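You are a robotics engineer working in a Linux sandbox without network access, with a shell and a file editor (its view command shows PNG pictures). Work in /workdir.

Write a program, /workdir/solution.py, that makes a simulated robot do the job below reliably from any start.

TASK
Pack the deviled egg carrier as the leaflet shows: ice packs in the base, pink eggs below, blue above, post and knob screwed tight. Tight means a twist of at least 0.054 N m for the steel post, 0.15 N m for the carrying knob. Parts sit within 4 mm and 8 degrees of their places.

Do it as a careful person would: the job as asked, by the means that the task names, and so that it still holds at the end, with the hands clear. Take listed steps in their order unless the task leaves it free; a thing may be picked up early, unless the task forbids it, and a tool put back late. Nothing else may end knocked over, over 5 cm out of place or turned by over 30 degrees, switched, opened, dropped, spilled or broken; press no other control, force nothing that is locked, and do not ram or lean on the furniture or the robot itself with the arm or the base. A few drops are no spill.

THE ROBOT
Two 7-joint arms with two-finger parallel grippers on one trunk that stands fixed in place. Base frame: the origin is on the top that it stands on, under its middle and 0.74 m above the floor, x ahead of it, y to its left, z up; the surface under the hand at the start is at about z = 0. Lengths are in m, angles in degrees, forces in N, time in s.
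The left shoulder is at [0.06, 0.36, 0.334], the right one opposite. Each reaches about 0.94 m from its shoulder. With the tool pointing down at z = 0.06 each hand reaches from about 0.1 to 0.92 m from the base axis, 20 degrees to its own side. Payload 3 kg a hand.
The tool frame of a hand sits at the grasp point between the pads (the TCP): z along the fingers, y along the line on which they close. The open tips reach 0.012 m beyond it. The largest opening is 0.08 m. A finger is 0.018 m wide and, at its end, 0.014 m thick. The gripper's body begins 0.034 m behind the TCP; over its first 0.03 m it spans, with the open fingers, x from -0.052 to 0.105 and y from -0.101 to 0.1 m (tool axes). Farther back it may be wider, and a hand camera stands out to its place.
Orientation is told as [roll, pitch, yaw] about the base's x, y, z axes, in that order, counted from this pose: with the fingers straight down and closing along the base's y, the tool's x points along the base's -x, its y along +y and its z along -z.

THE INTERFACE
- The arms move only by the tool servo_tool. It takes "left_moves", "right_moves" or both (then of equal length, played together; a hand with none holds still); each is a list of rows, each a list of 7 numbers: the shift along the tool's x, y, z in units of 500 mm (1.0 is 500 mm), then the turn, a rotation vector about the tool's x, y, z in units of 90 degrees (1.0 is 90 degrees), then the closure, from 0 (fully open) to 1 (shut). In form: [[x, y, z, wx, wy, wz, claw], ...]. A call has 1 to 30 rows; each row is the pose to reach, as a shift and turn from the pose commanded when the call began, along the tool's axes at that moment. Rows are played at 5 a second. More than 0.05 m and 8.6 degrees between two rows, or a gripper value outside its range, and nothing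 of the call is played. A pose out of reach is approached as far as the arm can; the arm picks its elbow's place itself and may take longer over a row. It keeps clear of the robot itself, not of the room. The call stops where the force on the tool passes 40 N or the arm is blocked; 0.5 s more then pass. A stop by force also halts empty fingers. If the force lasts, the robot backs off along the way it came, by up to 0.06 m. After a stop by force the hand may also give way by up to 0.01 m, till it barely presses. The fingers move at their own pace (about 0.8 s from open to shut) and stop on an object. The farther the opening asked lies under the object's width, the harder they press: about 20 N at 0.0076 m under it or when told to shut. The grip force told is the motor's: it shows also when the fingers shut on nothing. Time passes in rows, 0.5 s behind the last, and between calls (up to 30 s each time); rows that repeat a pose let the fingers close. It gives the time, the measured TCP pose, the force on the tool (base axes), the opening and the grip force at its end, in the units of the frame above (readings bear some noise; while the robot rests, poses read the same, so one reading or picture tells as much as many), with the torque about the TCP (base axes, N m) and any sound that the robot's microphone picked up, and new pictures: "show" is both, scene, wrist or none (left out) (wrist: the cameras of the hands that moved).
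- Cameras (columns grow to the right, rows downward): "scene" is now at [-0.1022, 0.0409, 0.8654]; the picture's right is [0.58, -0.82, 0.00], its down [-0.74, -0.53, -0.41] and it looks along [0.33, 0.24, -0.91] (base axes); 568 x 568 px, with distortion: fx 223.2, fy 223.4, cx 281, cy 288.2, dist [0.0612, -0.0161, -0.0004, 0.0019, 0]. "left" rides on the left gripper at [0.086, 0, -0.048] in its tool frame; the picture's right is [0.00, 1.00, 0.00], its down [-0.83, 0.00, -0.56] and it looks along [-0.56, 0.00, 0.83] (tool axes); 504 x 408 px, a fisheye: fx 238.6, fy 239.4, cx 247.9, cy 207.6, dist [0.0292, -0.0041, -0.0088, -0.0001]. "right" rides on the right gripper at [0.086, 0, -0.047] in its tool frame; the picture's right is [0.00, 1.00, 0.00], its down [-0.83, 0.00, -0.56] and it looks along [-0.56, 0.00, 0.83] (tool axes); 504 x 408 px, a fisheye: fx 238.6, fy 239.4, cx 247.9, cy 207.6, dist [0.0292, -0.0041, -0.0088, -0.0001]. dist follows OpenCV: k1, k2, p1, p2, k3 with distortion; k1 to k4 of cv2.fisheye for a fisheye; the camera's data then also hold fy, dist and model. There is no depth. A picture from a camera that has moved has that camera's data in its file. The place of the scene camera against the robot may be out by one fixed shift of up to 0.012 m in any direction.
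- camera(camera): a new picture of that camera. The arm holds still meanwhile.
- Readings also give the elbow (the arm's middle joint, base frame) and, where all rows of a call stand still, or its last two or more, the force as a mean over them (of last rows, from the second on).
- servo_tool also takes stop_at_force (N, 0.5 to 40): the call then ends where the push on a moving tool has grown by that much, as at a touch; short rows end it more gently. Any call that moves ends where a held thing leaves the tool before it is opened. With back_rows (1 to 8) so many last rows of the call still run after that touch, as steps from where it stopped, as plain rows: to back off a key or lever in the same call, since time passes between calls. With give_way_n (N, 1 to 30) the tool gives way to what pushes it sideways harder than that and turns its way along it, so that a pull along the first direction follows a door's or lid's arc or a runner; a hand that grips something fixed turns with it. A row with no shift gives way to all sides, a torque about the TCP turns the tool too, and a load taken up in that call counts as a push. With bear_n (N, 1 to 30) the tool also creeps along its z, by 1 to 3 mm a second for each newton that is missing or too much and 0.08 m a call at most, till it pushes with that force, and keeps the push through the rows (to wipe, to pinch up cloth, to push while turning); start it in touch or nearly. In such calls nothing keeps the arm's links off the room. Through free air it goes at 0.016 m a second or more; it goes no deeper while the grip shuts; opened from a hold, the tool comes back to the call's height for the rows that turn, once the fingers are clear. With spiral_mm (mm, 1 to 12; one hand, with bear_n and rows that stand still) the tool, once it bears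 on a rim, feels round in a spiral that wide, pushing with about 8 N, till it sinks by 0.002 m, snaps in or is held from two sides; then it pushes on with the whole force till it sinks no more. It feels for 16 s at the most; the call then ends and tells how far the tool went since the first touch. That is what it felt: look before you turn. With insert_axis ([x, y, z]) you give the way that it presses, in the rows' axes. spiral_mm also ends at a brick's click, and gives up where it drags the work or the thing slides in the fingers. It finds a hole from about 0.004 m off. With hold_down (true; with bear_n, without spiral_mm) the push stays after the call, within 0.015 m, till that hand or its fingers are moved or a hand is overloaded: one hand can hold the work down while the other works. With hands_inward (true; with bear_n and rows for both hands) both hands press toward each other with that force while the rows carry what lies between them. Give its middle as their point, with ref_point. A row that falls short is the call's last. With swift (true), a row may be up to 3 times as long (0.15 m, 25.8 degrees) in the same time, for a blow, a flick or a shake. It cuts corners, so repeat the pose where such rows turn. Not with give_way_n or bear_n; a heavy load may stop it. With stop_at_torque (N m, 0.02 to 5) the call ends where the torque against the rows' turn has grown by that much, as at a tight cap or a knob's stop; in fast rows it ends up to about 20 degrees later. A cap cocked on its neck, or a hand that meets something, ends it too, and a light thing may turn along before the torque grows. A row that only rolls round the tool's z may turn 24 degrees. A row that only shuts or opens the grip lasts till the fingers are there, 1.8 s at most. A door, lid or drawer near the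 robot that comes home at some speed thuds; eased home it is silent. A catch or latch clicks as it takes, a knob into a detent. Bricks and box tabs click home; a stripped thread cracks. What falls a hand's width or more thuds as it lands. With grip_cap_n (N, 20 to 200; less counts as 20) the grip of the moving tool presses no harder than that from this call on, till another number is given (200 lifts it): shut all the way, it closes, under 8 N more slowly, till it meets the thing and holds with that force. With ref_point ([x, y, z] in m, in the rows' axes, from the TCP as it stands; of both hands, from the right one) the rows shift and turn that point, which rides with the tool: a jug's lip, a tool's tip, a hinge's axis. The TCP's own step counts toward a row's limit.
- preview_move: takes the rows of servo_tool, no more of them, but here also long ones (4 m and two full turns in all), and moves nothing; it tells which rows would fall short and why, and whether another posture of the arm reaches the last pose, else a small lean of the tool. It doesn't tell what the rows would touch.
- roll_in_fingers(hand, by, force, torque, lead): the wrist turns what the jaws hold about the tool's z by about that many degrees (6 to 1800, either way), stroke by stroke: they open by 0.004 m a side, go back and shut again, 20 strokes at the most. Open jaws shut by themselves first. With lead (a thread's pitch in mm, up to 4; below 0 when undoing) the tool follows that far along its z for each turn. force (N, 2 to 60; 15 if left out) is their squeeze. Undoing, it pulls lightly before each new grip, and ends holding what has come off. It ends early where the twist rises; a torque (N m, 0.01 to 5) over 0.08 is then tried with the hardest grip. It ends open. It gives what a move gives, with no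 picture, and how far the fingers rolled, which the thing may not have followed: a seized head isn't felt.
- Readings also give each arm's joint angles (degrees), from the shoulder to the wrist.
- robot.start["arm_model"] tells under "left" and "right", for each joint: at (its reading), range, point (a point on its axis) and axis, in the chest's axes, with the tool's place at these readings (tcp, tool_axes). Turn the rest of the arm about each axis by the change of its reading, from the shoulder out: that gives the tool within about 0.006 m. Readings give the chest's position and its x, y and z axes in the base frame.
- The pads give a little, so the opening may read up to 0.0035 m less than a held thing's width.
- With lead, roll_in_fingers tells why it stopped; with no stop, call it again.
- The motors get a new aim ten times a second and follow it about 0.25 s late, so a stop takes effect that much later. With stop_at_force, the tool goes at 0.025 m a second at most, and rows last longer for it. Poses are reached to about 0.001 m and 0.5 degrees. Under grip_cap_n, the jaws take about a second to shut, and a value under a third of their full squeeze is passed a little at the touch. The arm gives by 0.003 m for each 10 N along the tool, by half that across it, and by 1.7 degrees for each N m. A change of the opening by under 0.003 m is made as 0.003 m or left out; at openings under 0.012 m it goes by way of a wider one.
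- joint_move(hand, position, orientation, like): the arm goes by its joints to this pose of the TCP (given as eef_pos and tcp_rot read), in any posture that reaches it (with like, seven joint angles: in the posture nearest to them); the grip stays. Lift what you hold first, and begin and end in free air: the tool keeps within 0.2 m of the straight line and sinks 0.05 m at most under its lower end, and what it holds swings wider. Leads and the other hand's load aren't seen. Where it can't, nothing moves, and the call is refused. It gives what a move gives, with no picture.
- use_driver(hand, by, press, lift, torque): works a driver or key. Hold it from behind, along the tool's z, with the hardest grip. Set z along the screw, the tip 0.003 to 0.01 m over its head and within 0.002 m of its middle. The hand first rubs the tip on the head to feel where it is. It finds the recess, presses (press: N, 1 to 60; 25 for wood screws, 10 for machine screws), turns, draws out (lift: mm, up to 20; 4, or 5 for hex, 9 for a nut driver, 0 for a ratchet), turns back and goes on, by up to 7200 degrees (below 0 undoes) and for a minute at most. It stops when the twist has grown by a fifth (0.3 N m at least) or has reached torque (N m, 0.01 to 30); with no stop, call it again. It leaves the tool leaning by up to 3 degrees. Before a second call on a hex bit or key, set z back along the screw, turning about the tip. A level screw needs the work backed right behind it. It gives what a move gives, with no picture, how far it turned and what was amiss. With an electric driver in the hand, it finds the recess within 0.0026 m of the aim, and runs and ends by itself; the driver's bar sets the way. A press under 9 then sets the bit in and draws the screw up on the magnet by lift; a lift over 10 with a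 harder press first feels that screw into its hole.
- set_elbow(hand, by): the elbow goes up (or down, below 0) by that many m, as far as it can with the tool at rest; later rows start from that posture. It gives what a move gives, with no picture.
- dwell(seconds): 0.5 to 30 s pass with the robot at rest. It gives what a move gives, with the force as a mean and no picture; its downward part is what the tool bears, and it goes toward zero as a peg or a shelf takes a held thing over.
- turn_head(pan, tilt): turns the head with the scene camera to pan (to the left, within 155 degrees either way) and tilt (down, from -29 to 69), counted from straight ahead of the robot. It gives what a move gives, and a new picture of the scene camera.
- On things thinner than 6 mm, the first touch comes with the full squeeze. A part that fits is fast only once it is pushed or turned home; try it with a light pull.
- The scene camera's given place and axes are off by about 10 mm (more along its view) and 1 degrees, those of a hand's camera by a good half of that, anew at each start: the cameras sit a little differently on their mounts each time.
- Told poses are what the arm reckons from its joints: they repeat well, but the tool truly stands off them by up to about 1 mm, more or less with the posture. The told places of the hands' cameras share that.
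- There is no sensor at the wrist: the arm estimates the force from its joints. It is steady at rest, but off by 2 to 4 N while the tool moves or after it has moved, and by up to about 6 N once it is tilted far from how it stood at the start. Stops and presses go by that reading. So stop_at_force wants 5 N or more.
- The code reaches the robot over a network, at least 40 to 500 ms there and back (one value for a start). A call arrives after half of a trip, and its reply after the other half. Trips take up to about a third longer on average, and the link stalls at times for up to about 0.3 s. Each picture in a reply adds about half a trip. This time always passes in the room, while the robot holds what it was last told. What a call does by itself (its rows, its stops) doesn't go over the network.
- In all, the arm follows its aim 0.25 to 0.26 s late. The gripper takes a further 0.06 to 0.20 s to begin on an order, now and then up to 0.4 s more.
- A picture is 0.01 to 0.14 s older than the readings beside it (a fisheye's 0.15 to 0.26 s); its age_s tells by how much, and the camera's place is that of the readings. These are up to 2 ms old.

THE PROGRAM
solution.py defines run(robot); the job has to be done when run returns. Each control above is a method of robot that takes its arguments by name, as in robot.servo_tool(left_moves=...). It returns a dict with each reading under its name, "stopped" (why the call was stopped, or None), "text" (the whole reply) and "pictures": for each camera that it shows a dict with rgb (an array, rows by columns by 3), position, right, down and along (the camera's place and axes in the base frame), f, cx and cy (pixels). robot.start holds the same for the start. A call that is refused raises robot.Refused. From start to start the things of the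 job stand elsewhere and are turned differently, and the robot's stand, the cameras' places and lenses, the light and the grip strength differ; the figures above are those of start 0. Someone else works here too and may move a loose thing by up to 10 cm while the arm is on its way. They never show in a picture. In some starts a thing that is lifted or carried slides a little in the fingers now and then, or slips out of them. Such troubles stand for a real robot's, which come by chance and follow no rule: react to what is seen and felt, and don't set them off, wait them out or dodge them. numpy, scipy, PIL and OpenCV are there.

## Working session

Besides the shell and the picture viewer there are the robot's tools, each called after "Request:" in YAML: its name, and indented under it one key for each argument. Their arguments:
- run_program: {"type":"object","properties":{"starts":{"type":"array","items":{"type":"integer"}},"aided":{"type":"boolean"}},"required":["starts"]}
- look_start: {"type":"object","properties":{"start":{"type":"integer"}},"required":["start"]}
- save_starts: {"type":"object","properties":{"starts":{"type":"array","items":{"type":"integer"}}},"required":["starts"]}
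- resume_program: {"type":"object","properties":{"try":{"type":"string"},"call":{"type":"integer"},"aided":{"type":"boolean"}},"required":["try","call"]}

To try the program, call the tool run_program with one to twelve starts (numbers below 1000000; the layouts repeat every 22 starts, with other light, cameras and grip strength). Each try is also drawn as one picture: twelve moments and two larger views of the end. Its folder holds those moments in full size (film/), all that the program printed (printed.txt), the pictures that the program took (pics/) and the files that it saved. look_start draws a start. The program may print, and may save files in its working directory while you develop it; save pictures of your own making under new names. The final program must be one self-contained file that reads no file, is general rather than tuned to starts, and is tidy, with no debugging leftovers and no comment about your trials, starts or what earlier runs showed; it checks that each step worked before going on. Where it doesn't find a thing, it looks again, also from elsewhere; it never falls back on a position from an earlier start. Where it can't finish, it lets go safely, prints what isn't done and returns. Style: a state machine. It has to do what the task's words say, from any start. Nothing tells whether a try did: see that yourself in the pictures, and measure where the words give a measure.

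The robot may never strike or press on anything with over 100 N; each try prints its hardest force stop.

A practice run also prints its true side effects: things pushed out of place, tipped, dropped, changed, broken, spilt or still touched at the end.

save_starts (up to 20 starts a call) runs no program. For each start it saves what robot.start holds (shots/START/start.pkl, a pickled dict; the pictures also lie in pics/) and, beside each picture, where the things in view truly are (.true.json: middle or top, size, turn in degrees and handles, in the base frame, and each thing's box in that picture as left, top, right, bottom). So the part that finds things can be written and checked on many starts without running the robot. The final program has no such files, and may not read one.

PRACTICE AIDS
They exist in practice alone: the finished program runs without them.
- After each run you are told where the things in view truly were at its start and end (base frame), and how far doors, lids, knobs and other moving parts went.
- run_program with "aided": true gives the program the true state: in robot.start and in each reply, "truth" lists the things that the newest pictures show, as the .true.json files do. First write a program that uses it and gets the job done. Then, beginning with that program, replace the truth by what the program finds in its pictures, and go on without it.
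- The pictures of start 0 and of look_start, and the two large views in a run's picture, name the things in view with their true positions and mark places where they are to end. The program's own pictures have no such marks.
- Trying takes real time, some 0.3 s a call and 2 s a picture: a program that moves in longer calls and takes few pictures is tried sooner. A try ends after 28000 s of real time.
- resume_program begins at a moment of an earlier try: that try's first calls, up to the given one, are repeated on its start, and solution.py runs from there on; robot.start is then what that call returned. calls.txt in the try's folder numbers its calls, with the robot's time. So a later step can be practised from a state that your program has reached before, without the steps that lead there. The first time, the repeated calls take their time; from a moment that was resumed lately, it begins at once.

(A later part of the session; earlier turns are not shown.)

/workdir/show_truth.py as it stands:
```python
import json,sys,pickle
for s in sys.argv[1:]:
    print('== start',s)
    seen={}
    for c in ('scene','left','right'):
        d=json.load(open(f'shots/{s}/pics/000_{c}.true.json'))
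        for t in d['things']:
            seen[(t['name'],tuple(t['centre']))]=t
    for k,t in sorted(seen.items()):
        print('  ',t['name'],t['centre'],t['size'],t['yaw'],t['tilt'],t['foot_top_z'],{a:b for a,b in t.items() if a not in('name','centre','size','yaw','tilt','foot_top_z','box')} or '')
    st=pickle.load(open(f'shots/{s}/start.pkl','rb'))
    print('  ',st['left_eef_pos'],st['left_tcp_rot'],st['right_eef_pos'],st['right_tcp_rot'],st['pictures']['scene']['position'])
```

View /workdir/runs/003_start1/pics/000_scene.png

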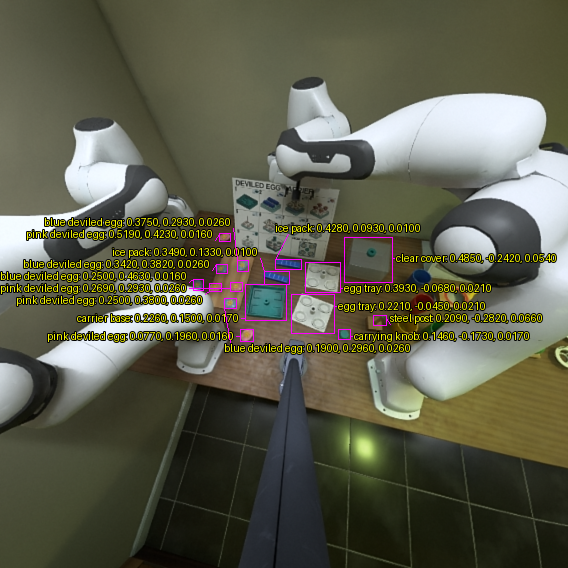

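```bash
cd /workdir; python3 show_truth.py $(seq 4 21) | sed 's/\[0.054, 0.041, 0.031\]//; s/ deviled egg//' | cut -c1-150
```

```text
== start 4
   blue [0.176, 0.549, 0.026]  -33.0 0 [0.01, 0.041] 
   blue [0.265, 0.781, 0.016]  58.0 0 [0.0, 0.031] 
   blue [0.39, 0.663, 0.026]  -40.0 0 [0.01, 0.041] 
   blue [0.405, 0.572, 0.026]  -95.0 0 [0.01, 0.041] 
   carrier base [0.299, 0.429, 0.017] [0.15, 0.134, 0.034] -89.0 0 [0.0, 0.034] 
   carrying knob [0.167, 0.208, 0.017] [0.038, 0.038, 0.033] -66.0 0 [0.0, 0.033] 
   clear cover [0.514, 0.027, 0.054] [0.158, 0.142, 0.107] -159.0 0 [0.0, 0.107] 
   egg tray [0.28, 0.229, 0.021] [0.142, 0.126, 0.042] -84.0 0 [0.0, 0.042] 
   egg tray [0.435, 0.265, 0.021] [0.142, 0.126, 0.042] -90.0 0 [0.0, 0.042] 
   ice pack [0.416, 0.439, 0.01] [0.114, 0.03, 0.02] -94.0 0 [0.0, 0.02] 
   ice pack [0.485, 0.416, 0.01] [0.114, 0.03, 0.02] -93.0 0 [0.0, 0.02] 
   pink [0.082, 0.666, 0.016]  28.0 0 [0.0, 0.031] 
   pink [0.158, 0.643, 0.019]  -118.0 38 [-0.011, 0.049] 
   pink [0.339, 0.574, 0.026]  -88.0 0 [0.01, 0.041] 
   pink [0.376, 0.782, 0.016]  -124.0 0 [0.0, 0.031] 
   steel post [0.177, 0.043, 0.066] [0.012, 0.012, 0.123] -119.0 0 [0.004, 0.127] 
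   [0.3332, 0.5139, 0.2849] [0.0, 0.0, 0.0] [0.5741, 0.0708, 0.2684] [0.0, 0.0, 0.0] [-0.0933  0.0413  0.8715]
== start 5
   blue [0.25, 0.395, 0.026]  56.0 0 [0.01, 0.041] 
   blue [0.257, 0.308, 0.026]  -97.0 0 [0.01, 0.041] 
   blue [0.385, 0.264, 0.026]  -106.0 0 [0.01, 0.041] 
   blue [0.479, 0.29, 0.026]  19.0 0 [0.01, 0.041] 
   carrier base [0.22, 0.128, 0.017] [0.15, 0.134, 0.034] 179.0 0 [0.0, 0.034] 
   carrying knob [0.156, 0.02, 0.017] [0.038, 0.038, 0.033] 21.0 0 [0.0, 0.033] 
   clear cover [0.524, -0.279, 0.054] [0.158, 0.142, 0.107] 99.0 0 [0.0, 0.107] 
   egg tray [0.274, -0.08, 0.021] [0.142, 0.126, 0.042] -95.0 0 [0.0, 0.042] 
   egg tray [0.432, -0.023, 0.021] [0.142, 0.126, 0.042] -82.0 0 [0.0, 0.042] 
   ice pack [0.389, 0.133, 0.01] [0.114, 0.03, 0.02] 98.0 0 [0.0, 0.02] 
   ice pack [0.476, 0.143, 0.01] [0.114, 0.03, 0.02] 81.0 0 [0.0, 0.02] 
   pink [0.048, 0.215, 0.016]  -149.0 0 [0.0, 0.031] 
   pink [0.31, 0.491, 0.016]  -127.0 0 [0.0, 0.031] 
   pink [0.385, 0.338, 0.026]  -17.0 0 [0.01, 0.041] 
   pink [0.594, 0.365, 0.016]  -66.0 0 [0.0, 0.031] 
   steel post [0.212, -0.252, 0.066] [0.012, 0.012, 0.123] -113.0 0 [0.004, 0.127] 
   [0.386, 0.4737, 0.262] [0.0, 0.0, 0.0] [0.5218, 0.0009, 0.2973] [0.2, 0.1, -0.2] [-0.0875  0.0093  0.8671]
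== start 6
   blue [0.116, 0.661, 0.016]  -8.0 0 [0.0, 0.031] 
   blue [0.338, 0.675, 0.026]  -66.0 0 [0.01, 0.041] 
   blue [0.413, 0.777, 0.026]  -142.0 0 [0.01, 0.041] 
   blue [0.535, 0.806, 0.016]  -121.0 0 [0.0, 0.031] 
   carrier base [0.307, 0.55, 0.017] [0.15, 0.134, 0.034] -90.0 0 [0.0, 0.034] 
   carrying knob [0.35, 0.178, 0.017] [0.038, 0.038, 0.033] 150.0 0 [0.0, 0.033] 
   clear cover [0.509, 0.131, 0.054] [0.158, 0.142, 0.107] 82.0 0 [0.0, 0.107] 
   egg tray [0.234, 0.347, 0.021] [0.142, 0.126, 0.042] -94.0 0 [0.0, 0.042] 
   egg tray [0.41, 0.344, 0.021] [0.142, 0.126, 0.042] -76.0 0 [0.0, 0.042] 
   ice pack [0.418, 0.572, 0.01] [0.114, 0.03, 0.02] -82.0 0 [0.0, 0.02] 
   ice pack [0.489, 0.556, 0.01] [0.114, 0.03, 0.02] -85.0 0 [0.0, 0.02] 
   pink [0.124, 0.523, 0.016]  -177.0 0 [0.0, 0.031] 
   pink [0.294, 0.895, 0.016]  -172.0 0 [0.0, 0.031] 
   pink [0.323, 0.78, 0.026]  135.0 0 [0.01, 0.041] 
   pink [0.454, 0.9, 0.016]  151.0 0 [0.0, 0.031] 
   steel post [0.244, 0.151, 0.066] [0.012, 0.012, 0.123] -94.0 0 [0.004, 0.127] 
   [0.0689, 0.7797, 0.2448] [-0.1, 0.0, 0.0] [0.4802, 0.0678, 0.2431] [-0.1, 0.0, 0.0] [-0.0978  0.0449  0.87  ]
== start 7
   blue [0.153, 0.248, 0.016]  28.0 0 [0.0, 0.031] 
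   blue [0.235, 0.401, 0.026]  -61.0 0 [0.01, 0.041] 
   blue [0.293, 0.307, 0.026]  -98.0 0 [0.01, 0.041] 
   blue [0.414, 0.383, 0.026]  115.0 0 [0.01, 0.041] 
   carrier base [0.297, 0.145, 0.017] [0.15, 0.134, 0.034] -90.0 0 [0.0, 0.034] 
   carrying knob [0.154, -0.162, 0.017] [0.038, 0.038, 0.033] 121.0 0 [0.0, 0.033] 
   clear cover [0.403, -0.255, 0.054] [0.158, 0.142, 0.107] -176.0 0 [0.0, 0.107] 
   egg tray [0.27, -0.036, 0.021] [0.142, 0.126, 0.042] -86.0 0 [0.0, 0.042] 
   egg tray [0.434, -0.041, 0.021] [0.142, 0.126, 0.042] -83.0 0 [0.0, 0.042] 
   ice pack [0.136, 0.121, 0.01] [0.114, 0.03, 0.02] 32.0 0 [0.0, 0.02] 
   ice pack [0.475, 0.148, 0.01] [0.114, 0.03, 0.02] -88.0 0 [0.0, 0.02] 
   pink [0.311, 0.497, 0.016]  -133.0 0 [0.0, 0.031] 
   pink [0.411, 0.097, 0.016]  150.0 0 [0.0, 0.031] 
   pink [0.418, 0.242, 0.019]  6.0 45 [-0.009, 0.047] 
   pink [0.423, 0.519, 0.016]  -119.0 0 [0.0, 0.031] 
   steel post [0.263, -0.17, 0.066] [0.012, 0.012, 0.123] -89.0 0 [0.004, 0.127] 
   [0.4369, 0.5167, 0.3515] [0.0, 0.0, 0.0] [0.5549, 0.0721, 0.3229] [-0.1, 0.1, 0.0] [-0.0898  0.0099  0.8656]
== start 8
   blue [0.249, 0.422, 0.018]  -36.0 26 [-0.009, 0.046] 
   blue [0.27, 0.279, 0.026]  -48.0 0 [0.01, 0.041] 
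   blue [0.447, 0.452, 0.016]  -76.0 0 [0.0, 0.031] 
   blue [0.475, 0.296, 0.026]  -7.0 0 [0.01, 0.041] 
   carrier base [0.253, 0.146, 0.017] [0.15, 0.134, 0.034] -85.0 0 [0.0, 0.034] 
   carrying knob [0.091, -0.091, 0.017] [0.038, 0.038, 0.033] 3.0 0 [0.0, 0.033] 
   clear cover [0.421, -0.282, 0.054] [0.158, 0.142, 0.107] -75.0 0 [0.0, 0.107] 
   egg tray [0.268, -0.029, 0.021] [0.142, 0.126, 0.042] -95.0 0 [0.0, 0.042] 
   egg tray [0.428, -0.077, 0.021] [0.142, 0.126, 0.042] -92.0 0 [0.0, 0.042] 
   ice pack [0.393, 0.109, 0.01] [0.114, 0.03, 0.02] -112.0 0 [0.0, 0.02] 
   ice pack [0.487, 0.101, 0.01] [0.114, 0.03, 0.02] -84.0 0 [0.0, 0.02] 
   pink [0.052, 0.224, 0.016]  -32.0 0 [0.0, 0.031] 
   pink [0.336, 0.461, 0.016]  57.0 0 [0.0, 0.031] 
   pink [0.385, 0.293, 0.026]  -87.0 0 [0.01, 0.041] 
   pink [0.557, 0.409, 0.016]  106.0 0 [0.0, 0.031] 
   steel post [0.237, -0.275, 0.066] [0.012, 0.012, 0.123] -68.0 0 [0.004, 0.127] 
   [0.4292, 0.4566, 0.3509] [0.0, 0.0, 0.0] [0.4842, 0.0327, 0.2561] [0.0, 0.0, 0.0] [-0.0893  0.0024  0.8654]
== start 9
   blue [0.288, 0.284, 0.026]  -152.0 0 [0.01, 0.041] 
   blue [0.32, 0.499, 0.016]  22.0 0 [0.0, 0.031] 
   blue [0.385, 0.367, 0.026]  -87.0 0 [0.01, 0.041] 
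   blue [0.416, 0.241, 0.02]  -74.0 31 [-0.01, 0.049] 
   carrier base [0.304, 0.137, 0.017] [0.15, 0.134, 0.034] -89.0 0 [0.0, 0.034] 
   carrying knob [0.32, -0.206, 0.017] [0.038, 0.038, 0.033] 81.0 0 [0.0, 0.033] 
   clear cover [0.555, -0.29, 0.054] [0.158, 0.142, 0.107] -5.0 0 [0.0, 0.107] 
   egg tray [0.202, -0.037, 0.021] [0.142, 0.126, 0.042] -89.0 0 [0.0, 0.042] 
   egg tray [0.388, -0.063, 0.021] [0.142, 0.126, 0.042] -101.0 0 [0.0, 0.042] 
   ice pack [0.41, 0.137, 0.01] [0.114, 0.03, 0.02] -94.0 0 [0.0, 0.02] 
   ice pack [0.479, 0.139, 0.01] [0.114, 0.03, 0.02] 80.0 0 [0.0, 0.02] 
   pink [0.139, 0.188, 0.016]  159.0 0 [0.0, 0.031] 
   pink [0.223, 0.388, 0.026]  167.0 0 [0.01, 0.041] 
   pink [0.443, 0.476, 0.016]  -89.0 0 [0.0, 0.031] 
   pink [0.477, 0.37, 0.026]  22.0 0 [0.01, 0.041] 
   steel post [0.274, -0.296, 0.066] [0.012, 0.012, 0.123] -59.0 0 [0.004, 0.127] 
   [0.4926, 0.4831, 0.3308] [0.0, 0.0, -0.1] [0.5682, -0.0174, 0.2636] [-0.1, 0.0, 0.0] [-0.0833  0.0071  0.8704]
== start 10
   blue [0.18, 0.606, 0.016]  6.0 0 [0.0, 0.031] 
   blue [0.324, 0.66, 0.026]  144.0 0 [0.01, 0.041] 
   blue [0.406, 0.786, 0.016]  -41.0 0 [0.0, 0.031] 
   blue [0.607, 0.708, 0.016]  -160.0 0 [0.0, 0.031] 
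   carrier base [0.3, 0.445, 0.017] [0.15, 0.134, 0.034] -92.0 0 [0.0, 0.034] 
   carrying knob [0.046, 0.203, 0.017] [0.038, 0.038, 0.033] 115.0 0 [0.0, 0.033] 
   clear cover [0.443, 0.037, 0.054] [0.158, 0.142, 0.107] -22.0 0 [0.0, 0.107] 
   egg tray [0.259, 0.274, 0.021] [0.142, 0.126, 0.042] -94.0 0 [0.0, 0.042] 
   egg tray [0.427, 0.269, 0.021] [0.142, 0.126, 0.042] -83.0 0 [0.0, 0.042] 
   ice pack [0.423, 0.454, 0.01] [0.114, 0.03, 0.02] -90.0 0 [0.0, 0.02] 
   ice pack [0.474, 0.445, 0.01] [0.114, 0.03, 0.02] -88.0 0 [0.0, 0.02] 
   pink [0.155, 0.454, 0.016]  -3.0 0 [0.0, 0.031] 
   pink [0.23, 0.703, 0.026]  155.0 0 [0.01, 0.041] 
   pink [0.415, 0.588, 0.026]  17.0 0 [0.01, 0.041] 
   pink [0.451, 0.667, 0.026]  -94.0 0 [0.01, 0.041] 
   steel post [0.297, 0.041, 0.066] [0.012, 0.012, 0.123] -85.0 0 [0.004, 0.127] 
   [0.414, 0.5461, 0.3516] [0.1, 0.0, 0.0] [0.5487, 0.111, 0.294] [0.0, 0.0, 0.0] [-0.0907  0.0395  0.8727]
== start 11
   blue [0.172, 0.513, 0.016]  21.0 0 [0.0, 0.031] 
   blue [0.339, 0.661, 0.026]  59.0 0 [0.01, 0.041] 
   blue [0.412, 0.777, 0.016]  167.0 0 [0.0, 0.031] 
   carrier base [0.301, 0.431, 0.017] [0.15, 0.134, 0.034] -88.0 0 [0.0, 0.034] 
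   carrying knob [0.122, 0.185, 0.017] [0.038, 0.038, 0.033] -152.0 0 [0.0, 0.033] 
   clear cover [0.479, 0.033, 0.054] [0.158, 0.142, 0.107] 93.0 0 [0.0, 0.107] 
   egg tray [0.271, 0.251, 0.021] [0.142, 0.126, 0.042] -94.0 0 [0.0, 0.042] 
   egg tray [0.434, 0.231, 0.021] [0.142, 0.126, 0.042] -87.0 0 [0.0, 0.042] 
   ice pack [0.416, 0.456, 0.01] [0.114, 0.03, 0.02] -80.0 0 [0.0, 0.02] 
   ice pack [0.481, 0.433, 0.01] [0.114, 0.03, 0.02] -81.0 0 [0.0, 0.02] 
   leaflet [0.626, 0.475, 0.133] [0.42, 0.193, 0.265] -90.0 0 [0.0, 0.265] 
   pink [0.15, 0.641, 0.016]  143.0 0 [0.0, 0.031] 
   pink [0.307, 0.738, 0.016]  91.0 0 [0.0, 0.031] 
   pink [0.428, 0.66, 0.026]  -167.0 0 [0.01, 0.041] 
   pink [0.453, 0.576, 0.026]  100.0 0 [0.01, 0.041] 
   steel post [0.312, 0.03, 0.066] [0.012, 0.012, 0.123] -55.0 0 [0.004, 0.127] 
   [0.44, 0.5118, 0.3374] [0.0, 0.0, 0.0] [0.5709, 0.0437, 0.316] [0.0, 0.0, 0.0] [-0.0936  0.0437  0.8725]
== start 12
   blue [0.14, 0.492, 0.016]  39.0 0 [0.0, 0.031] 
   blue [0.276, 0.709, 0.016]  -154.0 0 [0.0, 0.031] 
   blue [0.358, 0.675, 0.016]  25.0 0 [0.0, 0.031] 
   blue [0.474, 0.439, 0.018]  -162.0 35 [-0.008, 0.045] 
   carrier base [0.267, 0.34, 0.017] [0.15, 0.134, 0.034] -10.0 0 [0.0, 0.034] 
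   carrying knob [0.125, 0.114, 0.017] [0.038, 0.038, 0.033] 78.0 0 [0.0, 0.033] 
   clear cover [0.497, -0.035, 0.054] [0.158, 0.142, 0.107] 39.0 0 [0.0, 0.107] 
   egg tray [0.281, 0.119, 0.021] [0.142, 0.126, 0.042] -95.0 0 [0.0, 0.042] 
   egg tray [0.435, 0.165, 0.021] [0.142, 0.126, 0.042] -90.0 0 [0.0, 0.042] 
   ice pack [0.386, 0.341, 0.01] [0.114, 0.03, 0.02] -95.0 0 [0.0, 0.02] 
   ice pack [0.476, 0.326, 0.01] [0.114, 0.03, 0.02] -91.0 0 [0.0, 0.02] 
   pink [0.142, 0.575, 0.016]  114.0 0 [0.0, 0.031] 
   pink [0.275, 0.578, 0.026]  -16.0 0 [0.01, 0.041] 
   pink [0.385, 0.493, 0.026]  -87.0 0 [0.01, 0.041] 
   pink [0.458, 0.66, 0.016]  -172.0 0 [0.0, 0.031] 
   steel post [0.234, -0.078, 0.066] [0.012, 0.012, 0.123] -85.0 0 [0.004, 0.127] 
   [0.3392, 0.51, 0.3352] [0.0, 0.0, 0.0] [0.4764, 0.0936, 0.2754] [0.0, 0.0, 0.0] [-0.0898  0.0312  0.8702]
== start 13
   blue [0.103, 0.197, 0.016]  -93.0 0 [0.0, 0.031] 
   blue [0.28, 0.399, 0.026]  17.0 0 [0.01, 0.041] 
   blue [0.421, 0.239, 0.018]  -14.0 38 [-0.009, 0.045] 
   blue [0.533, 0.439, 0.016]  -168.0 0 [0.0, 0.031] 
   carrier base [0.249, 0.138, 0.017] [0.15, 0.134, 0.034] -90.0 0 [0.0, 0.034] 
   carrying knob [0.568, -0.197, 0.017] [0.038, 0.038, 0.033] 172.0 0 [0.0, 0.033] 
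   clear cover [0.406, -0.271, 0.054] [0.158, 0.142, 0.107] -95.0 0 [0.0, 0.107] 
   egg tray [0.272, -0.074, 0.021] [0.142, 0.126, 0.042] -84.0 0 [0.0, 0.042] 
   egg tray [0.424, -0.053, 0.021] [0.142, 0.126, 0.042] -88.0 0 [0.0, 0.042] 
   ice pack [0.376, 0.12, 0.01] [0.114, 0.03, 0.02] -73.0 0 [0.0, 0.02] 
   ice pack [0.468, 0.112, 0.01] [0.114, 0.03, 0.02] -80.0 0 [0.0, 0.02] 
   pink [0.169, 0.418, 0.016]  -126.0 0 [0.0, 0.031] 
   pink [0.258, 0.478, 0.016]  -163.0 0 [0.0, 0.031] 
   pink [0.339, 0.477, 0.016]  -91.0 0 [0.0, 0.031] 
   pink [0.422, 0.448, 0.016]  -78.0 0 [0.0, 0.031] 
   steel post [0.151, -0.129, 0.066] [0.012, 0.012, 0.123] -62.0 0 [0.004, 0.127] 
   [0.4583, 0.4854, 0.3515] [0.0, 0.0, 0.0] [0.5145, 0.0415, 0.2621] [0.0, 0.0, 0.0] [-0.0794  0.0084  0.8738]
== start 14
   blue [0.087, 0.506, 0.016]  34.0 0 [0.0, 0.031] 
   blue [0.166, 0.611, 0.016]  -108.0 0 [0.0, 0.031] 
   blue [0.299, 0.588, 0.026]  56.0 0 [0.01, 0.041] 
   blue [0.42, 0.562, 0.026]  -176.0 0 [0.01, 0.041] 
   carrier base [0.307, 0.429, 0.017] [0.15, 0.134, 0.034] -92.0 0 [0.0, 0.034] 
   carrying knob [0.072, 0.173, 0.017] [0.038, 0.038, 0.033] -46.0 0 [0.0, 0.033] 
   clear cover [0.424, 0.035, 0.054] [0.158, 0.142, 0.107] 123.0 0 [0.0, 0.107] 
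   egg tray [0.276, 0.249, 0.021] [0.142, 0.126, 0.042] -93.0 0 [0.0, 0.042] 
   egg tray [0.438, 0.257, 0.021] [0.142, 0.126, 0.042] -92.0 0 [0.0, 0.042] 
   ice pack [0.412, 0.435, 0.01] [0.114, 0.03, 0.02] -94.0 0 [0.0, 0.02] 
   ice pack [0.476, 0.458, 0.01] [0.114, 0.03, 0.02] -102.0 0 [0.0, 0.02] 
   pink [0.173, 0.439, 0.016]  153.0 0 [0.0, 0.031] 
   pink [0.2, 0.756, 0.016]  -4.0 0 [0.0, 0.031] 
   pink [0.337, 0.808, 0.016]  29.0 0 [0.0, 0.031] 
   pink [0.453, 0.754, 0.016]  111.0 0 [0.0, 0.031] 
   steel post [0.248, 0.125, 0.066] [0.012, 0.012, 0.123] -72.0 0 [0.004, 0.127] 
   [0.4196, 0.4447, 0.3515] [0.0, 0.0, 0.0] [0.5556, 0.0668, 0.3251] [0.0, 0.1, 0.0] [-0.0957  0.0405  0.8694]
== start 15
   blue [0.169, 0.621, 0.016]  88.0 0 [0.0, 0.031] 
   blue [0.238, 0.666, 0.026]  3.0 0 [0.01, 0.041] 
   blue [0.304, 0.899, 0.016]  89.0 0 [0.0, 0.031] 
   blue [0.455, 0.682, 0.026]  -93.0 0 [0.01, 0.041] 
   carrier base [0.286, 0.542, 0.017] [0.15, 0.134, 0.034] -92.0 0 [0.0, 0.034] 
   carrying knob [0.205, 0.189, 0.017] [0.038, 0.038, 0.033] -160.0 0 [0.0, 0.033] 
   clear cover [0.426, 0.159, 0.054] [0.158, 0.142, 0.107] 1.0 0 [0.0, 0.107] 
   egg tray [0.256, 0.36, 0.021] [0.142, 0.126, 0.042] -78.0 0 [0.0, 0.042] 
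   egg tray [0.441, 0.358, 0.021] [0.142, 0.126, 0.042] -88.0 0 [0.0, 0.042] 
   ice pack [0.413, 0.533, 0.01] [0.114, 0.03, 0.02] -102.0 0 [0.0, 0.02] 
   ice pack [0.478, 0.564, 0.01] [0.114, 0.03, 0.02] -90.0 0 [0.0, 0.02] 
   pink [0.125, 0.537, 0.016]  5.0 0 [0.0, 0.031] 
   pink [0.172, 0.776, 0.016]  -28.0 0 [0.0, 0.031] 
   pink [0.38, 0.745, 0.026]  -145.0 0 [0.01, 0.041] 
   pink [0.455, 0.885, 0.016]  -144.0 0 [0.0, 0.031] 
   steel post [0.286, 0.127, 0.066] [0.012, 0.012, 0.123] -58.0 0 [0.004, 0.127] 
   [0.0687, 0.78, 0.2537] [0.1, 0.0, 0.1] [0.5523, 0.0923, 0.3071] [0.0, 0.0, 0.0] [-0.093   0.0466  0.8744]
== start 16
   blue [0.244, 0.569, 0.026]  -53.0 0 [0.01, 0.041] 
   blue [0.376, 0.569, 0.026]  -72.0 0 [0.01, 0.041] 
   blue [0.477, 0.588, 0.026]  40.0 0 [0.01, 0.041] 
   carrier base [0.283, 0.443, 0.017] [0.15, 0.134, 0.034] -89.0 0 [0.0, 0.034] 
   carrying knob [0.138, 0.049, 0.017] [0.038, 0.038, 0.033] -123.0 0 [0.0, 0.033] 
   clear cover [0.547, 0.046, 0.054] [0.158, 0.142, 0.107] -109.0 0 [0.0, 0.107] 
   egg tray [0.224, 0.257, 0.021] [0.142, 0.126, 0.042] -52.0 0 [0.0, 0.042] 
   egg tray [0.428, 0.241, 0.021] [0.142, 0.126, 0.042] -84.0 0 [0.0, 0.042] 
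   ice pack [0.421, 0.399, 0.01] [0.114, 0.03, 0.02] -93.0 0 [0.0, 0.02] 
   ice pack [0.48, 0.463, 0.01] [0.114, 0.03, 0.02] -89.0 0 [0.0, 0.02] 
   leaflet [0.621, 0.445, 0.133] [0.42, 0.193, 0.265] -90.0 0 [0.0, 0.265] 
   pink [0.208, 0.779, 0.016]  -135.0 0 [0.0, 0.031] 
   pink [0.451, 0.667, 0.026]  -94.0 0 [0.01, 0.041] 
   pink [0.474, 0.759, 0.016]  107.0 0 [0.0, 0.031] 
   serving board [0.352, 0.63, 0.005] [0.15, 0.27, 0.01] -90.0 0 [0.0, 0.01] 
   steel post [0.273, 0.117, 0.066] [0.012, 0.012, 0.123] -80.0 0 [0.004, 0.127] 
   [0.4739, 0.4967, 0.2434] [0.0, 0.0, 0.0] [0.5501, 0.1031, 0.3442] [0.0, -0.1, 0.0] [-0.0951  0.0405  0.8699]
== start 17
   blue [0.118, 0.13, 0.016]  -68.0 0 [0.0, 0.031] 
   blue [0.121, 0.051, 0.016]  -3.0 0 [0.0, 0.031] 
   blue [0.399, 0.361, 0.018]  7.0 35 [-0.008, 0.045] 
   blue [0.488, 0.335, 0.016]  -93.0 0 [0.0, 0.031] 
   carrier base [0.25, 0.096, 0.017] [0.15, 0.134, 0.034] -89.0 0 [0.0, 0.034] 
   carrying knob [0.102, -0.136, 0.017] [0.038, 0.038, 0.033] -135.0 0 [0.0, 0.033] 
   clear cover [0.391, -0.3, 0.054] [0.158, 0.142, 0.107] -145.0 0 [0.0, 0.107] 
   egg tray [0.217, -0.075, 0.021] [0.142, 0.126, 0.042] -88.0 0 [0.0, 0.042] 
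   egg tray [0.38, -0.072, 0.021] [0.142, 0.126, 0.042] -93.0 0 [0.0, 0.042] 
   ice pack [0.356, 0.095, 0.01] [0.114, 0.03, 0.02] -96.0 0 [0.0, 0.02] 
   ice pack [0.427, 0.086, 0.01] [0.114, 0.03, 0.02] -90.0 0 [0.0, 0.02] 
   pink [0.059, 0.216, 0.016]  -176.0 0 [0.0, 0.031] 
   pink [0.297, 0.223, 0.026]  26.0 0 [0.01, 0.041] 
   pink [0.348, 0.428, 0.016]  -1.0 0 [0.0, 0.031] 
   pink [0.396, 0.214, 0.026]  -42.0 0 [0.01, 0.041] 
   steel post [0.236, -0.246, 0.066] [0.012, 0.012, 0.123] -59.0 0 [0.004, 0.127] 
   [0.3975, 0.4338, 0.2567] [0.0, 0.0, 0.0] [0.614, -0.0125, 0.3432] [0.0, 0.0, 0.0] [-9.110e-02 -2.000e-04  8.641e-01]
== start 18
   blue [0.15, 0.199, 0.016]  -3.0 0 [0.0, 0.031] 
   blue [0.156, 0.115, 0.016]  -62.0 0 [0.0, 0.031] 
   blue [0.299, 0.36, 0.026]  -102.0 0 [0.01, 0.041] 
   blue [0.529, 0.466, 0.016]  138.0 0 [0.0, 0.031] 
   carrier base [0.297, 0.145, 0.017] [0.15, 0.134, 0.034] -90.0 0 [0.0, 0.034] 
   carrying knob [0.325, -0.229, 0.017] [0.038, 0.038, 0.033] 109.0 0 [0.0, 0.033] 
   clear cover [0.503, -0.257, 0.054] [0.158, 0.142, 0.107] 87.0 0 [0.0, 0.107] 
   egg tray [0.287, -0.019, 0.021] [0.142, 0.126, 0.042] -91.0 0 [0.0, 0.042] 
   egg tray [0.435, -0.035, 0.021] [0.142, 0.126, 0.042] -90.0 0 [0.0, 0.042] 
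   ice pack [0.407, 0.127, 0.01] [0.114, 0.03, 0.02] -86.0 0 [0.0, 0.02] 
   ice pack [0.476, 0.16, 0.01] [0.114, 0.03, 0.02] -97.0 0 [0.0, 0.02] 
   pink [0.202, 0.267, 0.026]  -174.0 0 [0.01, 0.041] 
   pink [0.23, 0.478, 0.016]  -80.0 0 [0.0, 0.031] 
   pink [0.322, 0.285, 0.026]  -107.0 0 [0.01, 0.041] 
   pink [0.414, 0.466, 0.016]  43.0 0 [0.0, 0.031] 
   steel post [0.195, -0.267, 0.066] [0.012, 0.012, 0.123] -83.0 0 [0.004, 0.127] 
   [0.5349, 0.4242, 0.3461] [0.0, 0.1, 0.1] [0.6005, 0.0032, 0.3081] [0.0, 0.0, 0.0] [-0.0862  0.0112  0.8684]
== start 19
   blue [0.38, 0.757, 0.016]  160.0 0 [0.0, 0.031] 
   blue [0.413, 0.656, 0.026]  -1.0 0 [0.01, 0.041] 
   blue [0.469, 0.559, 0.026]  -44.0 0 [0.01, 0.041] 
   blue [0.544, 0.721, 0.016]  175.0 0 [0.0, 0.031] 
   carrier base [0.275, 0.463, 0.017] [0.15, 0.134, 0.034] 91.0 0 [0.0, 0.034] 
   carrying knob [0.089, 0.134, 0.017] [0.038, 0.038, 0.033] -79.0 0 [0.0, 0.033] 
   clear cover [0.447, 0.042, 0.054] [0.158, 0.142, 0.107] -23.0 0 [0.0, 0.107] 
   egg tray [0.234, 0.243, 0.021] [0.142, 0.126, 0.042] 32.0 0 [0.0, 0.042] 
   egg tray [0.436, 0.244, 0.021] [0.142, 0.126, 0.042] -106.0 0 [0.0, 0.042] 
   ice pack [0.39, 0.453, 0.01] [0.114, 0.03, 0.02] -86.0 0 [0.0, 0.02] 
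   ice pack [0.488, 0.409, 0.01] [0.114, 0.03, 0.02] -74.0 0 [0.0, 0.02] 
   pink [0.13, 0.769, 0.016]  -142.0 0 [0.0, 0.031] 
   pink [0.135, 0.611, 0.016]  78.0 0 [0.0, 0.031] 
   pink [0.253, 0.667, 0.026]  -84.0 0 [0.01, 0.041] 
   pink [0.331, 0.629, 0.026]  55.0 0 [0.01, 0.041] 
   steel post [0.275, 0.089, 0.066] [0.012, 0.012, 0.123] -117.0 0 [0.004, 0.127] 
   [0.0695, 0.7795, 0.2698] [-0.1, 0.0, -0.1] [0.6036, 0.0793, 0.2462] [0.1, 0.0, -0.1] [-0.0952  0.0462  0.8725]
== start 20
   blue [0.103, 0.576, 0.016]  -73.0 0 [0.0, 0.031] 
   blue [0.143, 0.697, 0.016]  78.0 0 [0.0, 0.031] 
   blue [0.366, 0.787, 0.026]  -52.0 0 [0.01, 0.041] 
   blue [0.537, 0.849, 0.016]  -131.0 0 [0.0, 0.031] 
   carrier base [0.271, 0.558, 0.017] [0.15, 0.134, 0.034] -91.0 0 [0.0, 0.034] 
   carrying knob [0.235, 0.116, 0.017] [0.038, 0.038, 0.033] 43.0 0 [0.0, 0.033] 
   clear cover [0.429, 0.138, 0.054] [0.158, 0.142, 0.107] 95.0 0 [0.0, 0.107] 
   egg tray [0.238, 0.329, 0.021] [0.142, 0.126, 0.042] -73.0 0 [0.0, 0.042] 
   egg tray [0.412, 0.338, 0.021] [0.142, 0.126, 0.042] -93.0 0 [0.0, 0.042] 
   ice pack [0.414, 0.527, 0.01] [0.114, 0.03, 0.02] -103.0 0 [0.0, 0.02] 
   ice pack [0.474, 0.545, 0.01] [0.114, 0.03, 0.02] -88.0 0 [0.0, 0.02] 
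   pink [0.112, 0.483, 0.016]  -1.0 0 [0.0, 0.031] 
   pink [0.204, 0.778, 0.02]  4.0 32 [-0.008, 0.048] 
   pink [0.427, 0.691, 0.026]  -98.0 0 [0.01, 0.041] 
   pink [0.451, 0.767, 0.026]  -94.0 0 [0.01, 0.041] 
   steel post [0.274, 0.192, 0.066] [0.012, 0.012, 0.123] -71.0 0 [0.004, 0.127] 
   [0.0689, 0.7796, 0.2606] [0.0, 0.0, 0.0] [0.5259, 0.0769, 0.2696] [0.0, 0.0, -0.1] [-0.0904  0.0483  0.8773]
== start 21
   blue [0.098, 0.159, 0.016]  35.0 0 [0.0, 0.031] 
   blue [0.201, 0.426, 0.016]  -126.0 0 [0.0, 0.031] 
   blue [0.403, 0.226, 0.026]  -95.0 0 [0.01, 0.041] 
   blue [0.414, 0.408, 0.016]  -20.0 0 [0.0, 0.031] 
   carrier base [0.257, 0.092, 0.017] [0.15, 0.134, 0.034] -86.0 0 [0.0, 0.034] 
   carrying knob [0.488, -0.201, 0.017] [0.038, 0.038, 0.033] -166.0 0 [0.0, 0.033] 
   clear cover [0.345, -0.307, 0.054] [0.158, 0.142, 0.107] -80.0 0 [0.0, 0.107] 
   egg tray [0.186, -0.079, 0.021] [0.142, 0.126, 0.042] -85.0 0 [0.0, 0.042] 
   egg tray [0.372, -0.091, 0.021] [0.142, 0.126, 0.042] -85.0 0 [0.0, 0.042] 
   ice pack [0.368, 0.108, 0.01] [0.114, 0.03, 0.02] -91.0 0 [0.0, 0.02] 
   ice pack [0.433, 0.101, 0.01] [0.114, 0.03, 0.02] -92.0 0 [0.0, 0.02] 
   pink [0.271, 0.229, 0.026]  -100.0 0 [0.01, 0.041] 
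   pink [0.3, 0.307, 0.026]  57.0 0 [0.01, 0.041] 
   pink [0.337, 0.227, 0.026]  -88.0 0 [0.01, 0.041] 
   pink [0.513, 0.327, 0.016]  -98.0 0 [0.0, 0.031] 
   steel post [0.144, -0.213, 0.066] [0.012, 0.012, 0.123] -86.0 0 [0.004, 0.127] 
   [0.4697, 0.3844, 0.2957] [0.0, 0.0, 0.0] [0.4706, -0.1177, 0.3405] [0.0, 0.0, 0.0] [-8.780e-02 -5.000e-04  8.665e-01]
```

```bash
cd /workdir; mkdir -p v; cat > up.py <<'E'
import sys,cv2,numpy as np
# up.py out scale [crop x0 y0 x1 y1] files...
a=sys.argv[1:]
out=a[0]; s=float(a[1]); a=a[2:]
crop=None; rot=False; cols=2
while a[0] in('crop','rot','cols'):
    if a[0]=='crop': crop=list(map(int,a[1:5])); a=a[5:]
    elif a[0]=='rot': rot=True; a=a[1:]
    else: cols=int(a[1]); a=a[2:]
ims=[]
for f in a:
    im=cv2.imread(f)
    if crop: im=im[crop[1]:crop[3],crop[0]:crop[2]]
    if rot: im=im[::-1,::-1]
    ims.append(cv2.resize(im,None,fx=s,fy=s,interpolation=cv2.INTER_CUBIC))
h=max(i.shape[0] for i in ims); w=max(i.shape[1] for i in ims)
cols=min(cols,len(ims)); rows=-(-len(ims)//cols)
o=np.zeros((h*rows,w*cols,3),np.uint8)
for k,i in enumerate(ims):
    o[k//cols*h:k//cols*h+i.shape[0],k%cols*w:k%cols*w+i.shape[1]]=i
cv2.imwrite(out,o)
E
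python3 up.py v/a.png 2.5 rot shots/0/pics/000_left.png;  python3 up.py v/b.png 3 crop 150 150 450 400 shots/1/pics/000_scene.png
```

```text
(no output)
```

View /workdir/v/a.png

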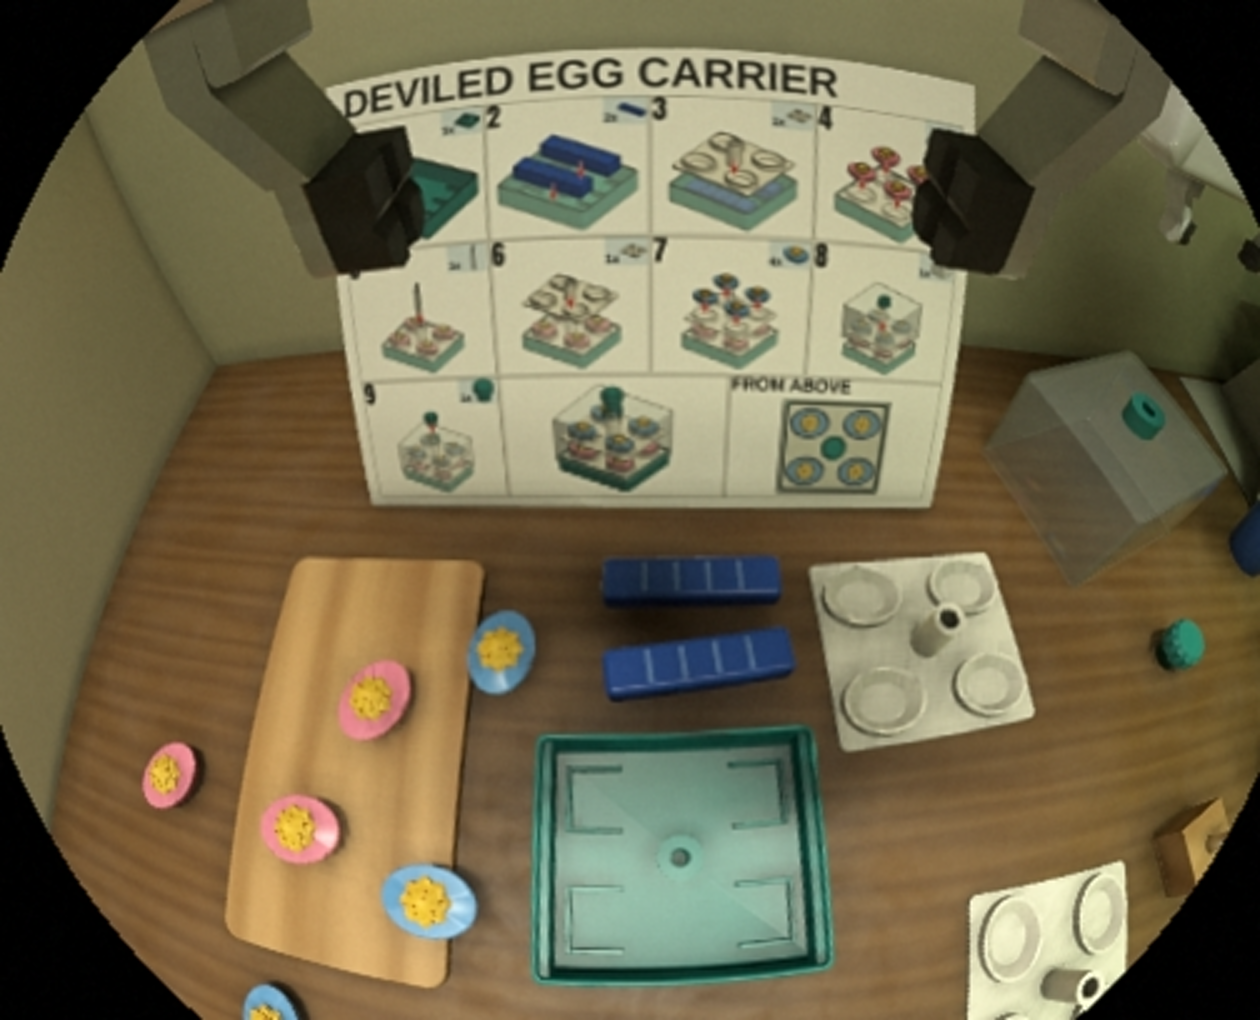

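View /workdir/v/b.png

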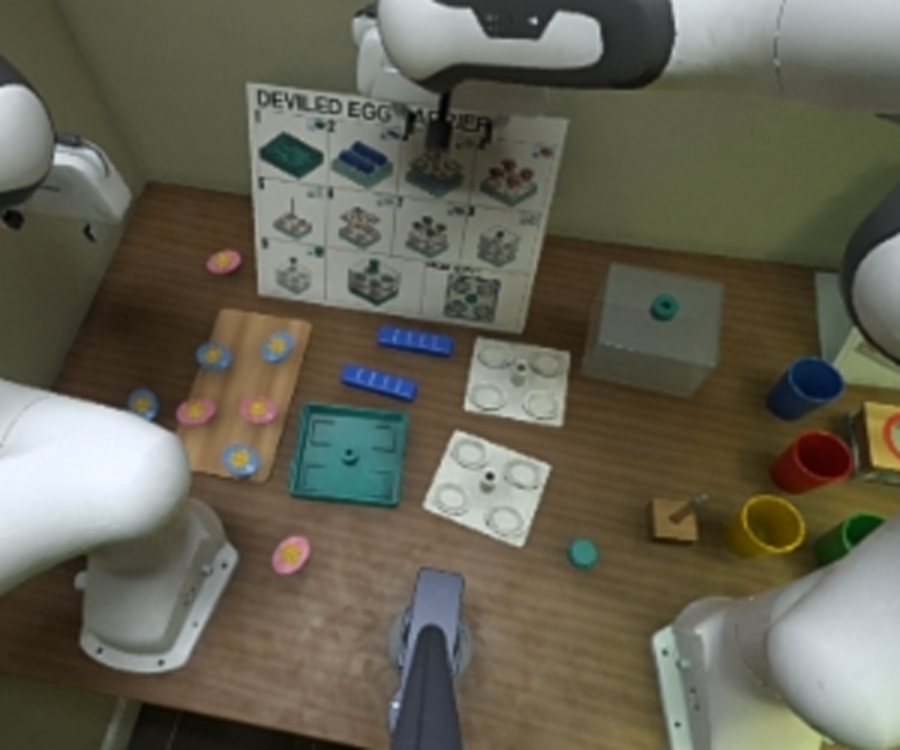

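```bash
cd /workdir; python3 up.py v/a.png 1.5 crop 130 130 470 400 cols 3 $(for i in 0 2 3 4 5 6 7 8 9 10 11 12; do echo shots/$i/pics/000_scene.png; done);  python3 up.py v/b.png 1.5 crop 130 130 470 400 cols 3 $(for i in 13 14 15 16 17 18 19 20 21; do echo shots/$i/pics/000_scene.png; done)
```

```text
(no output)
```

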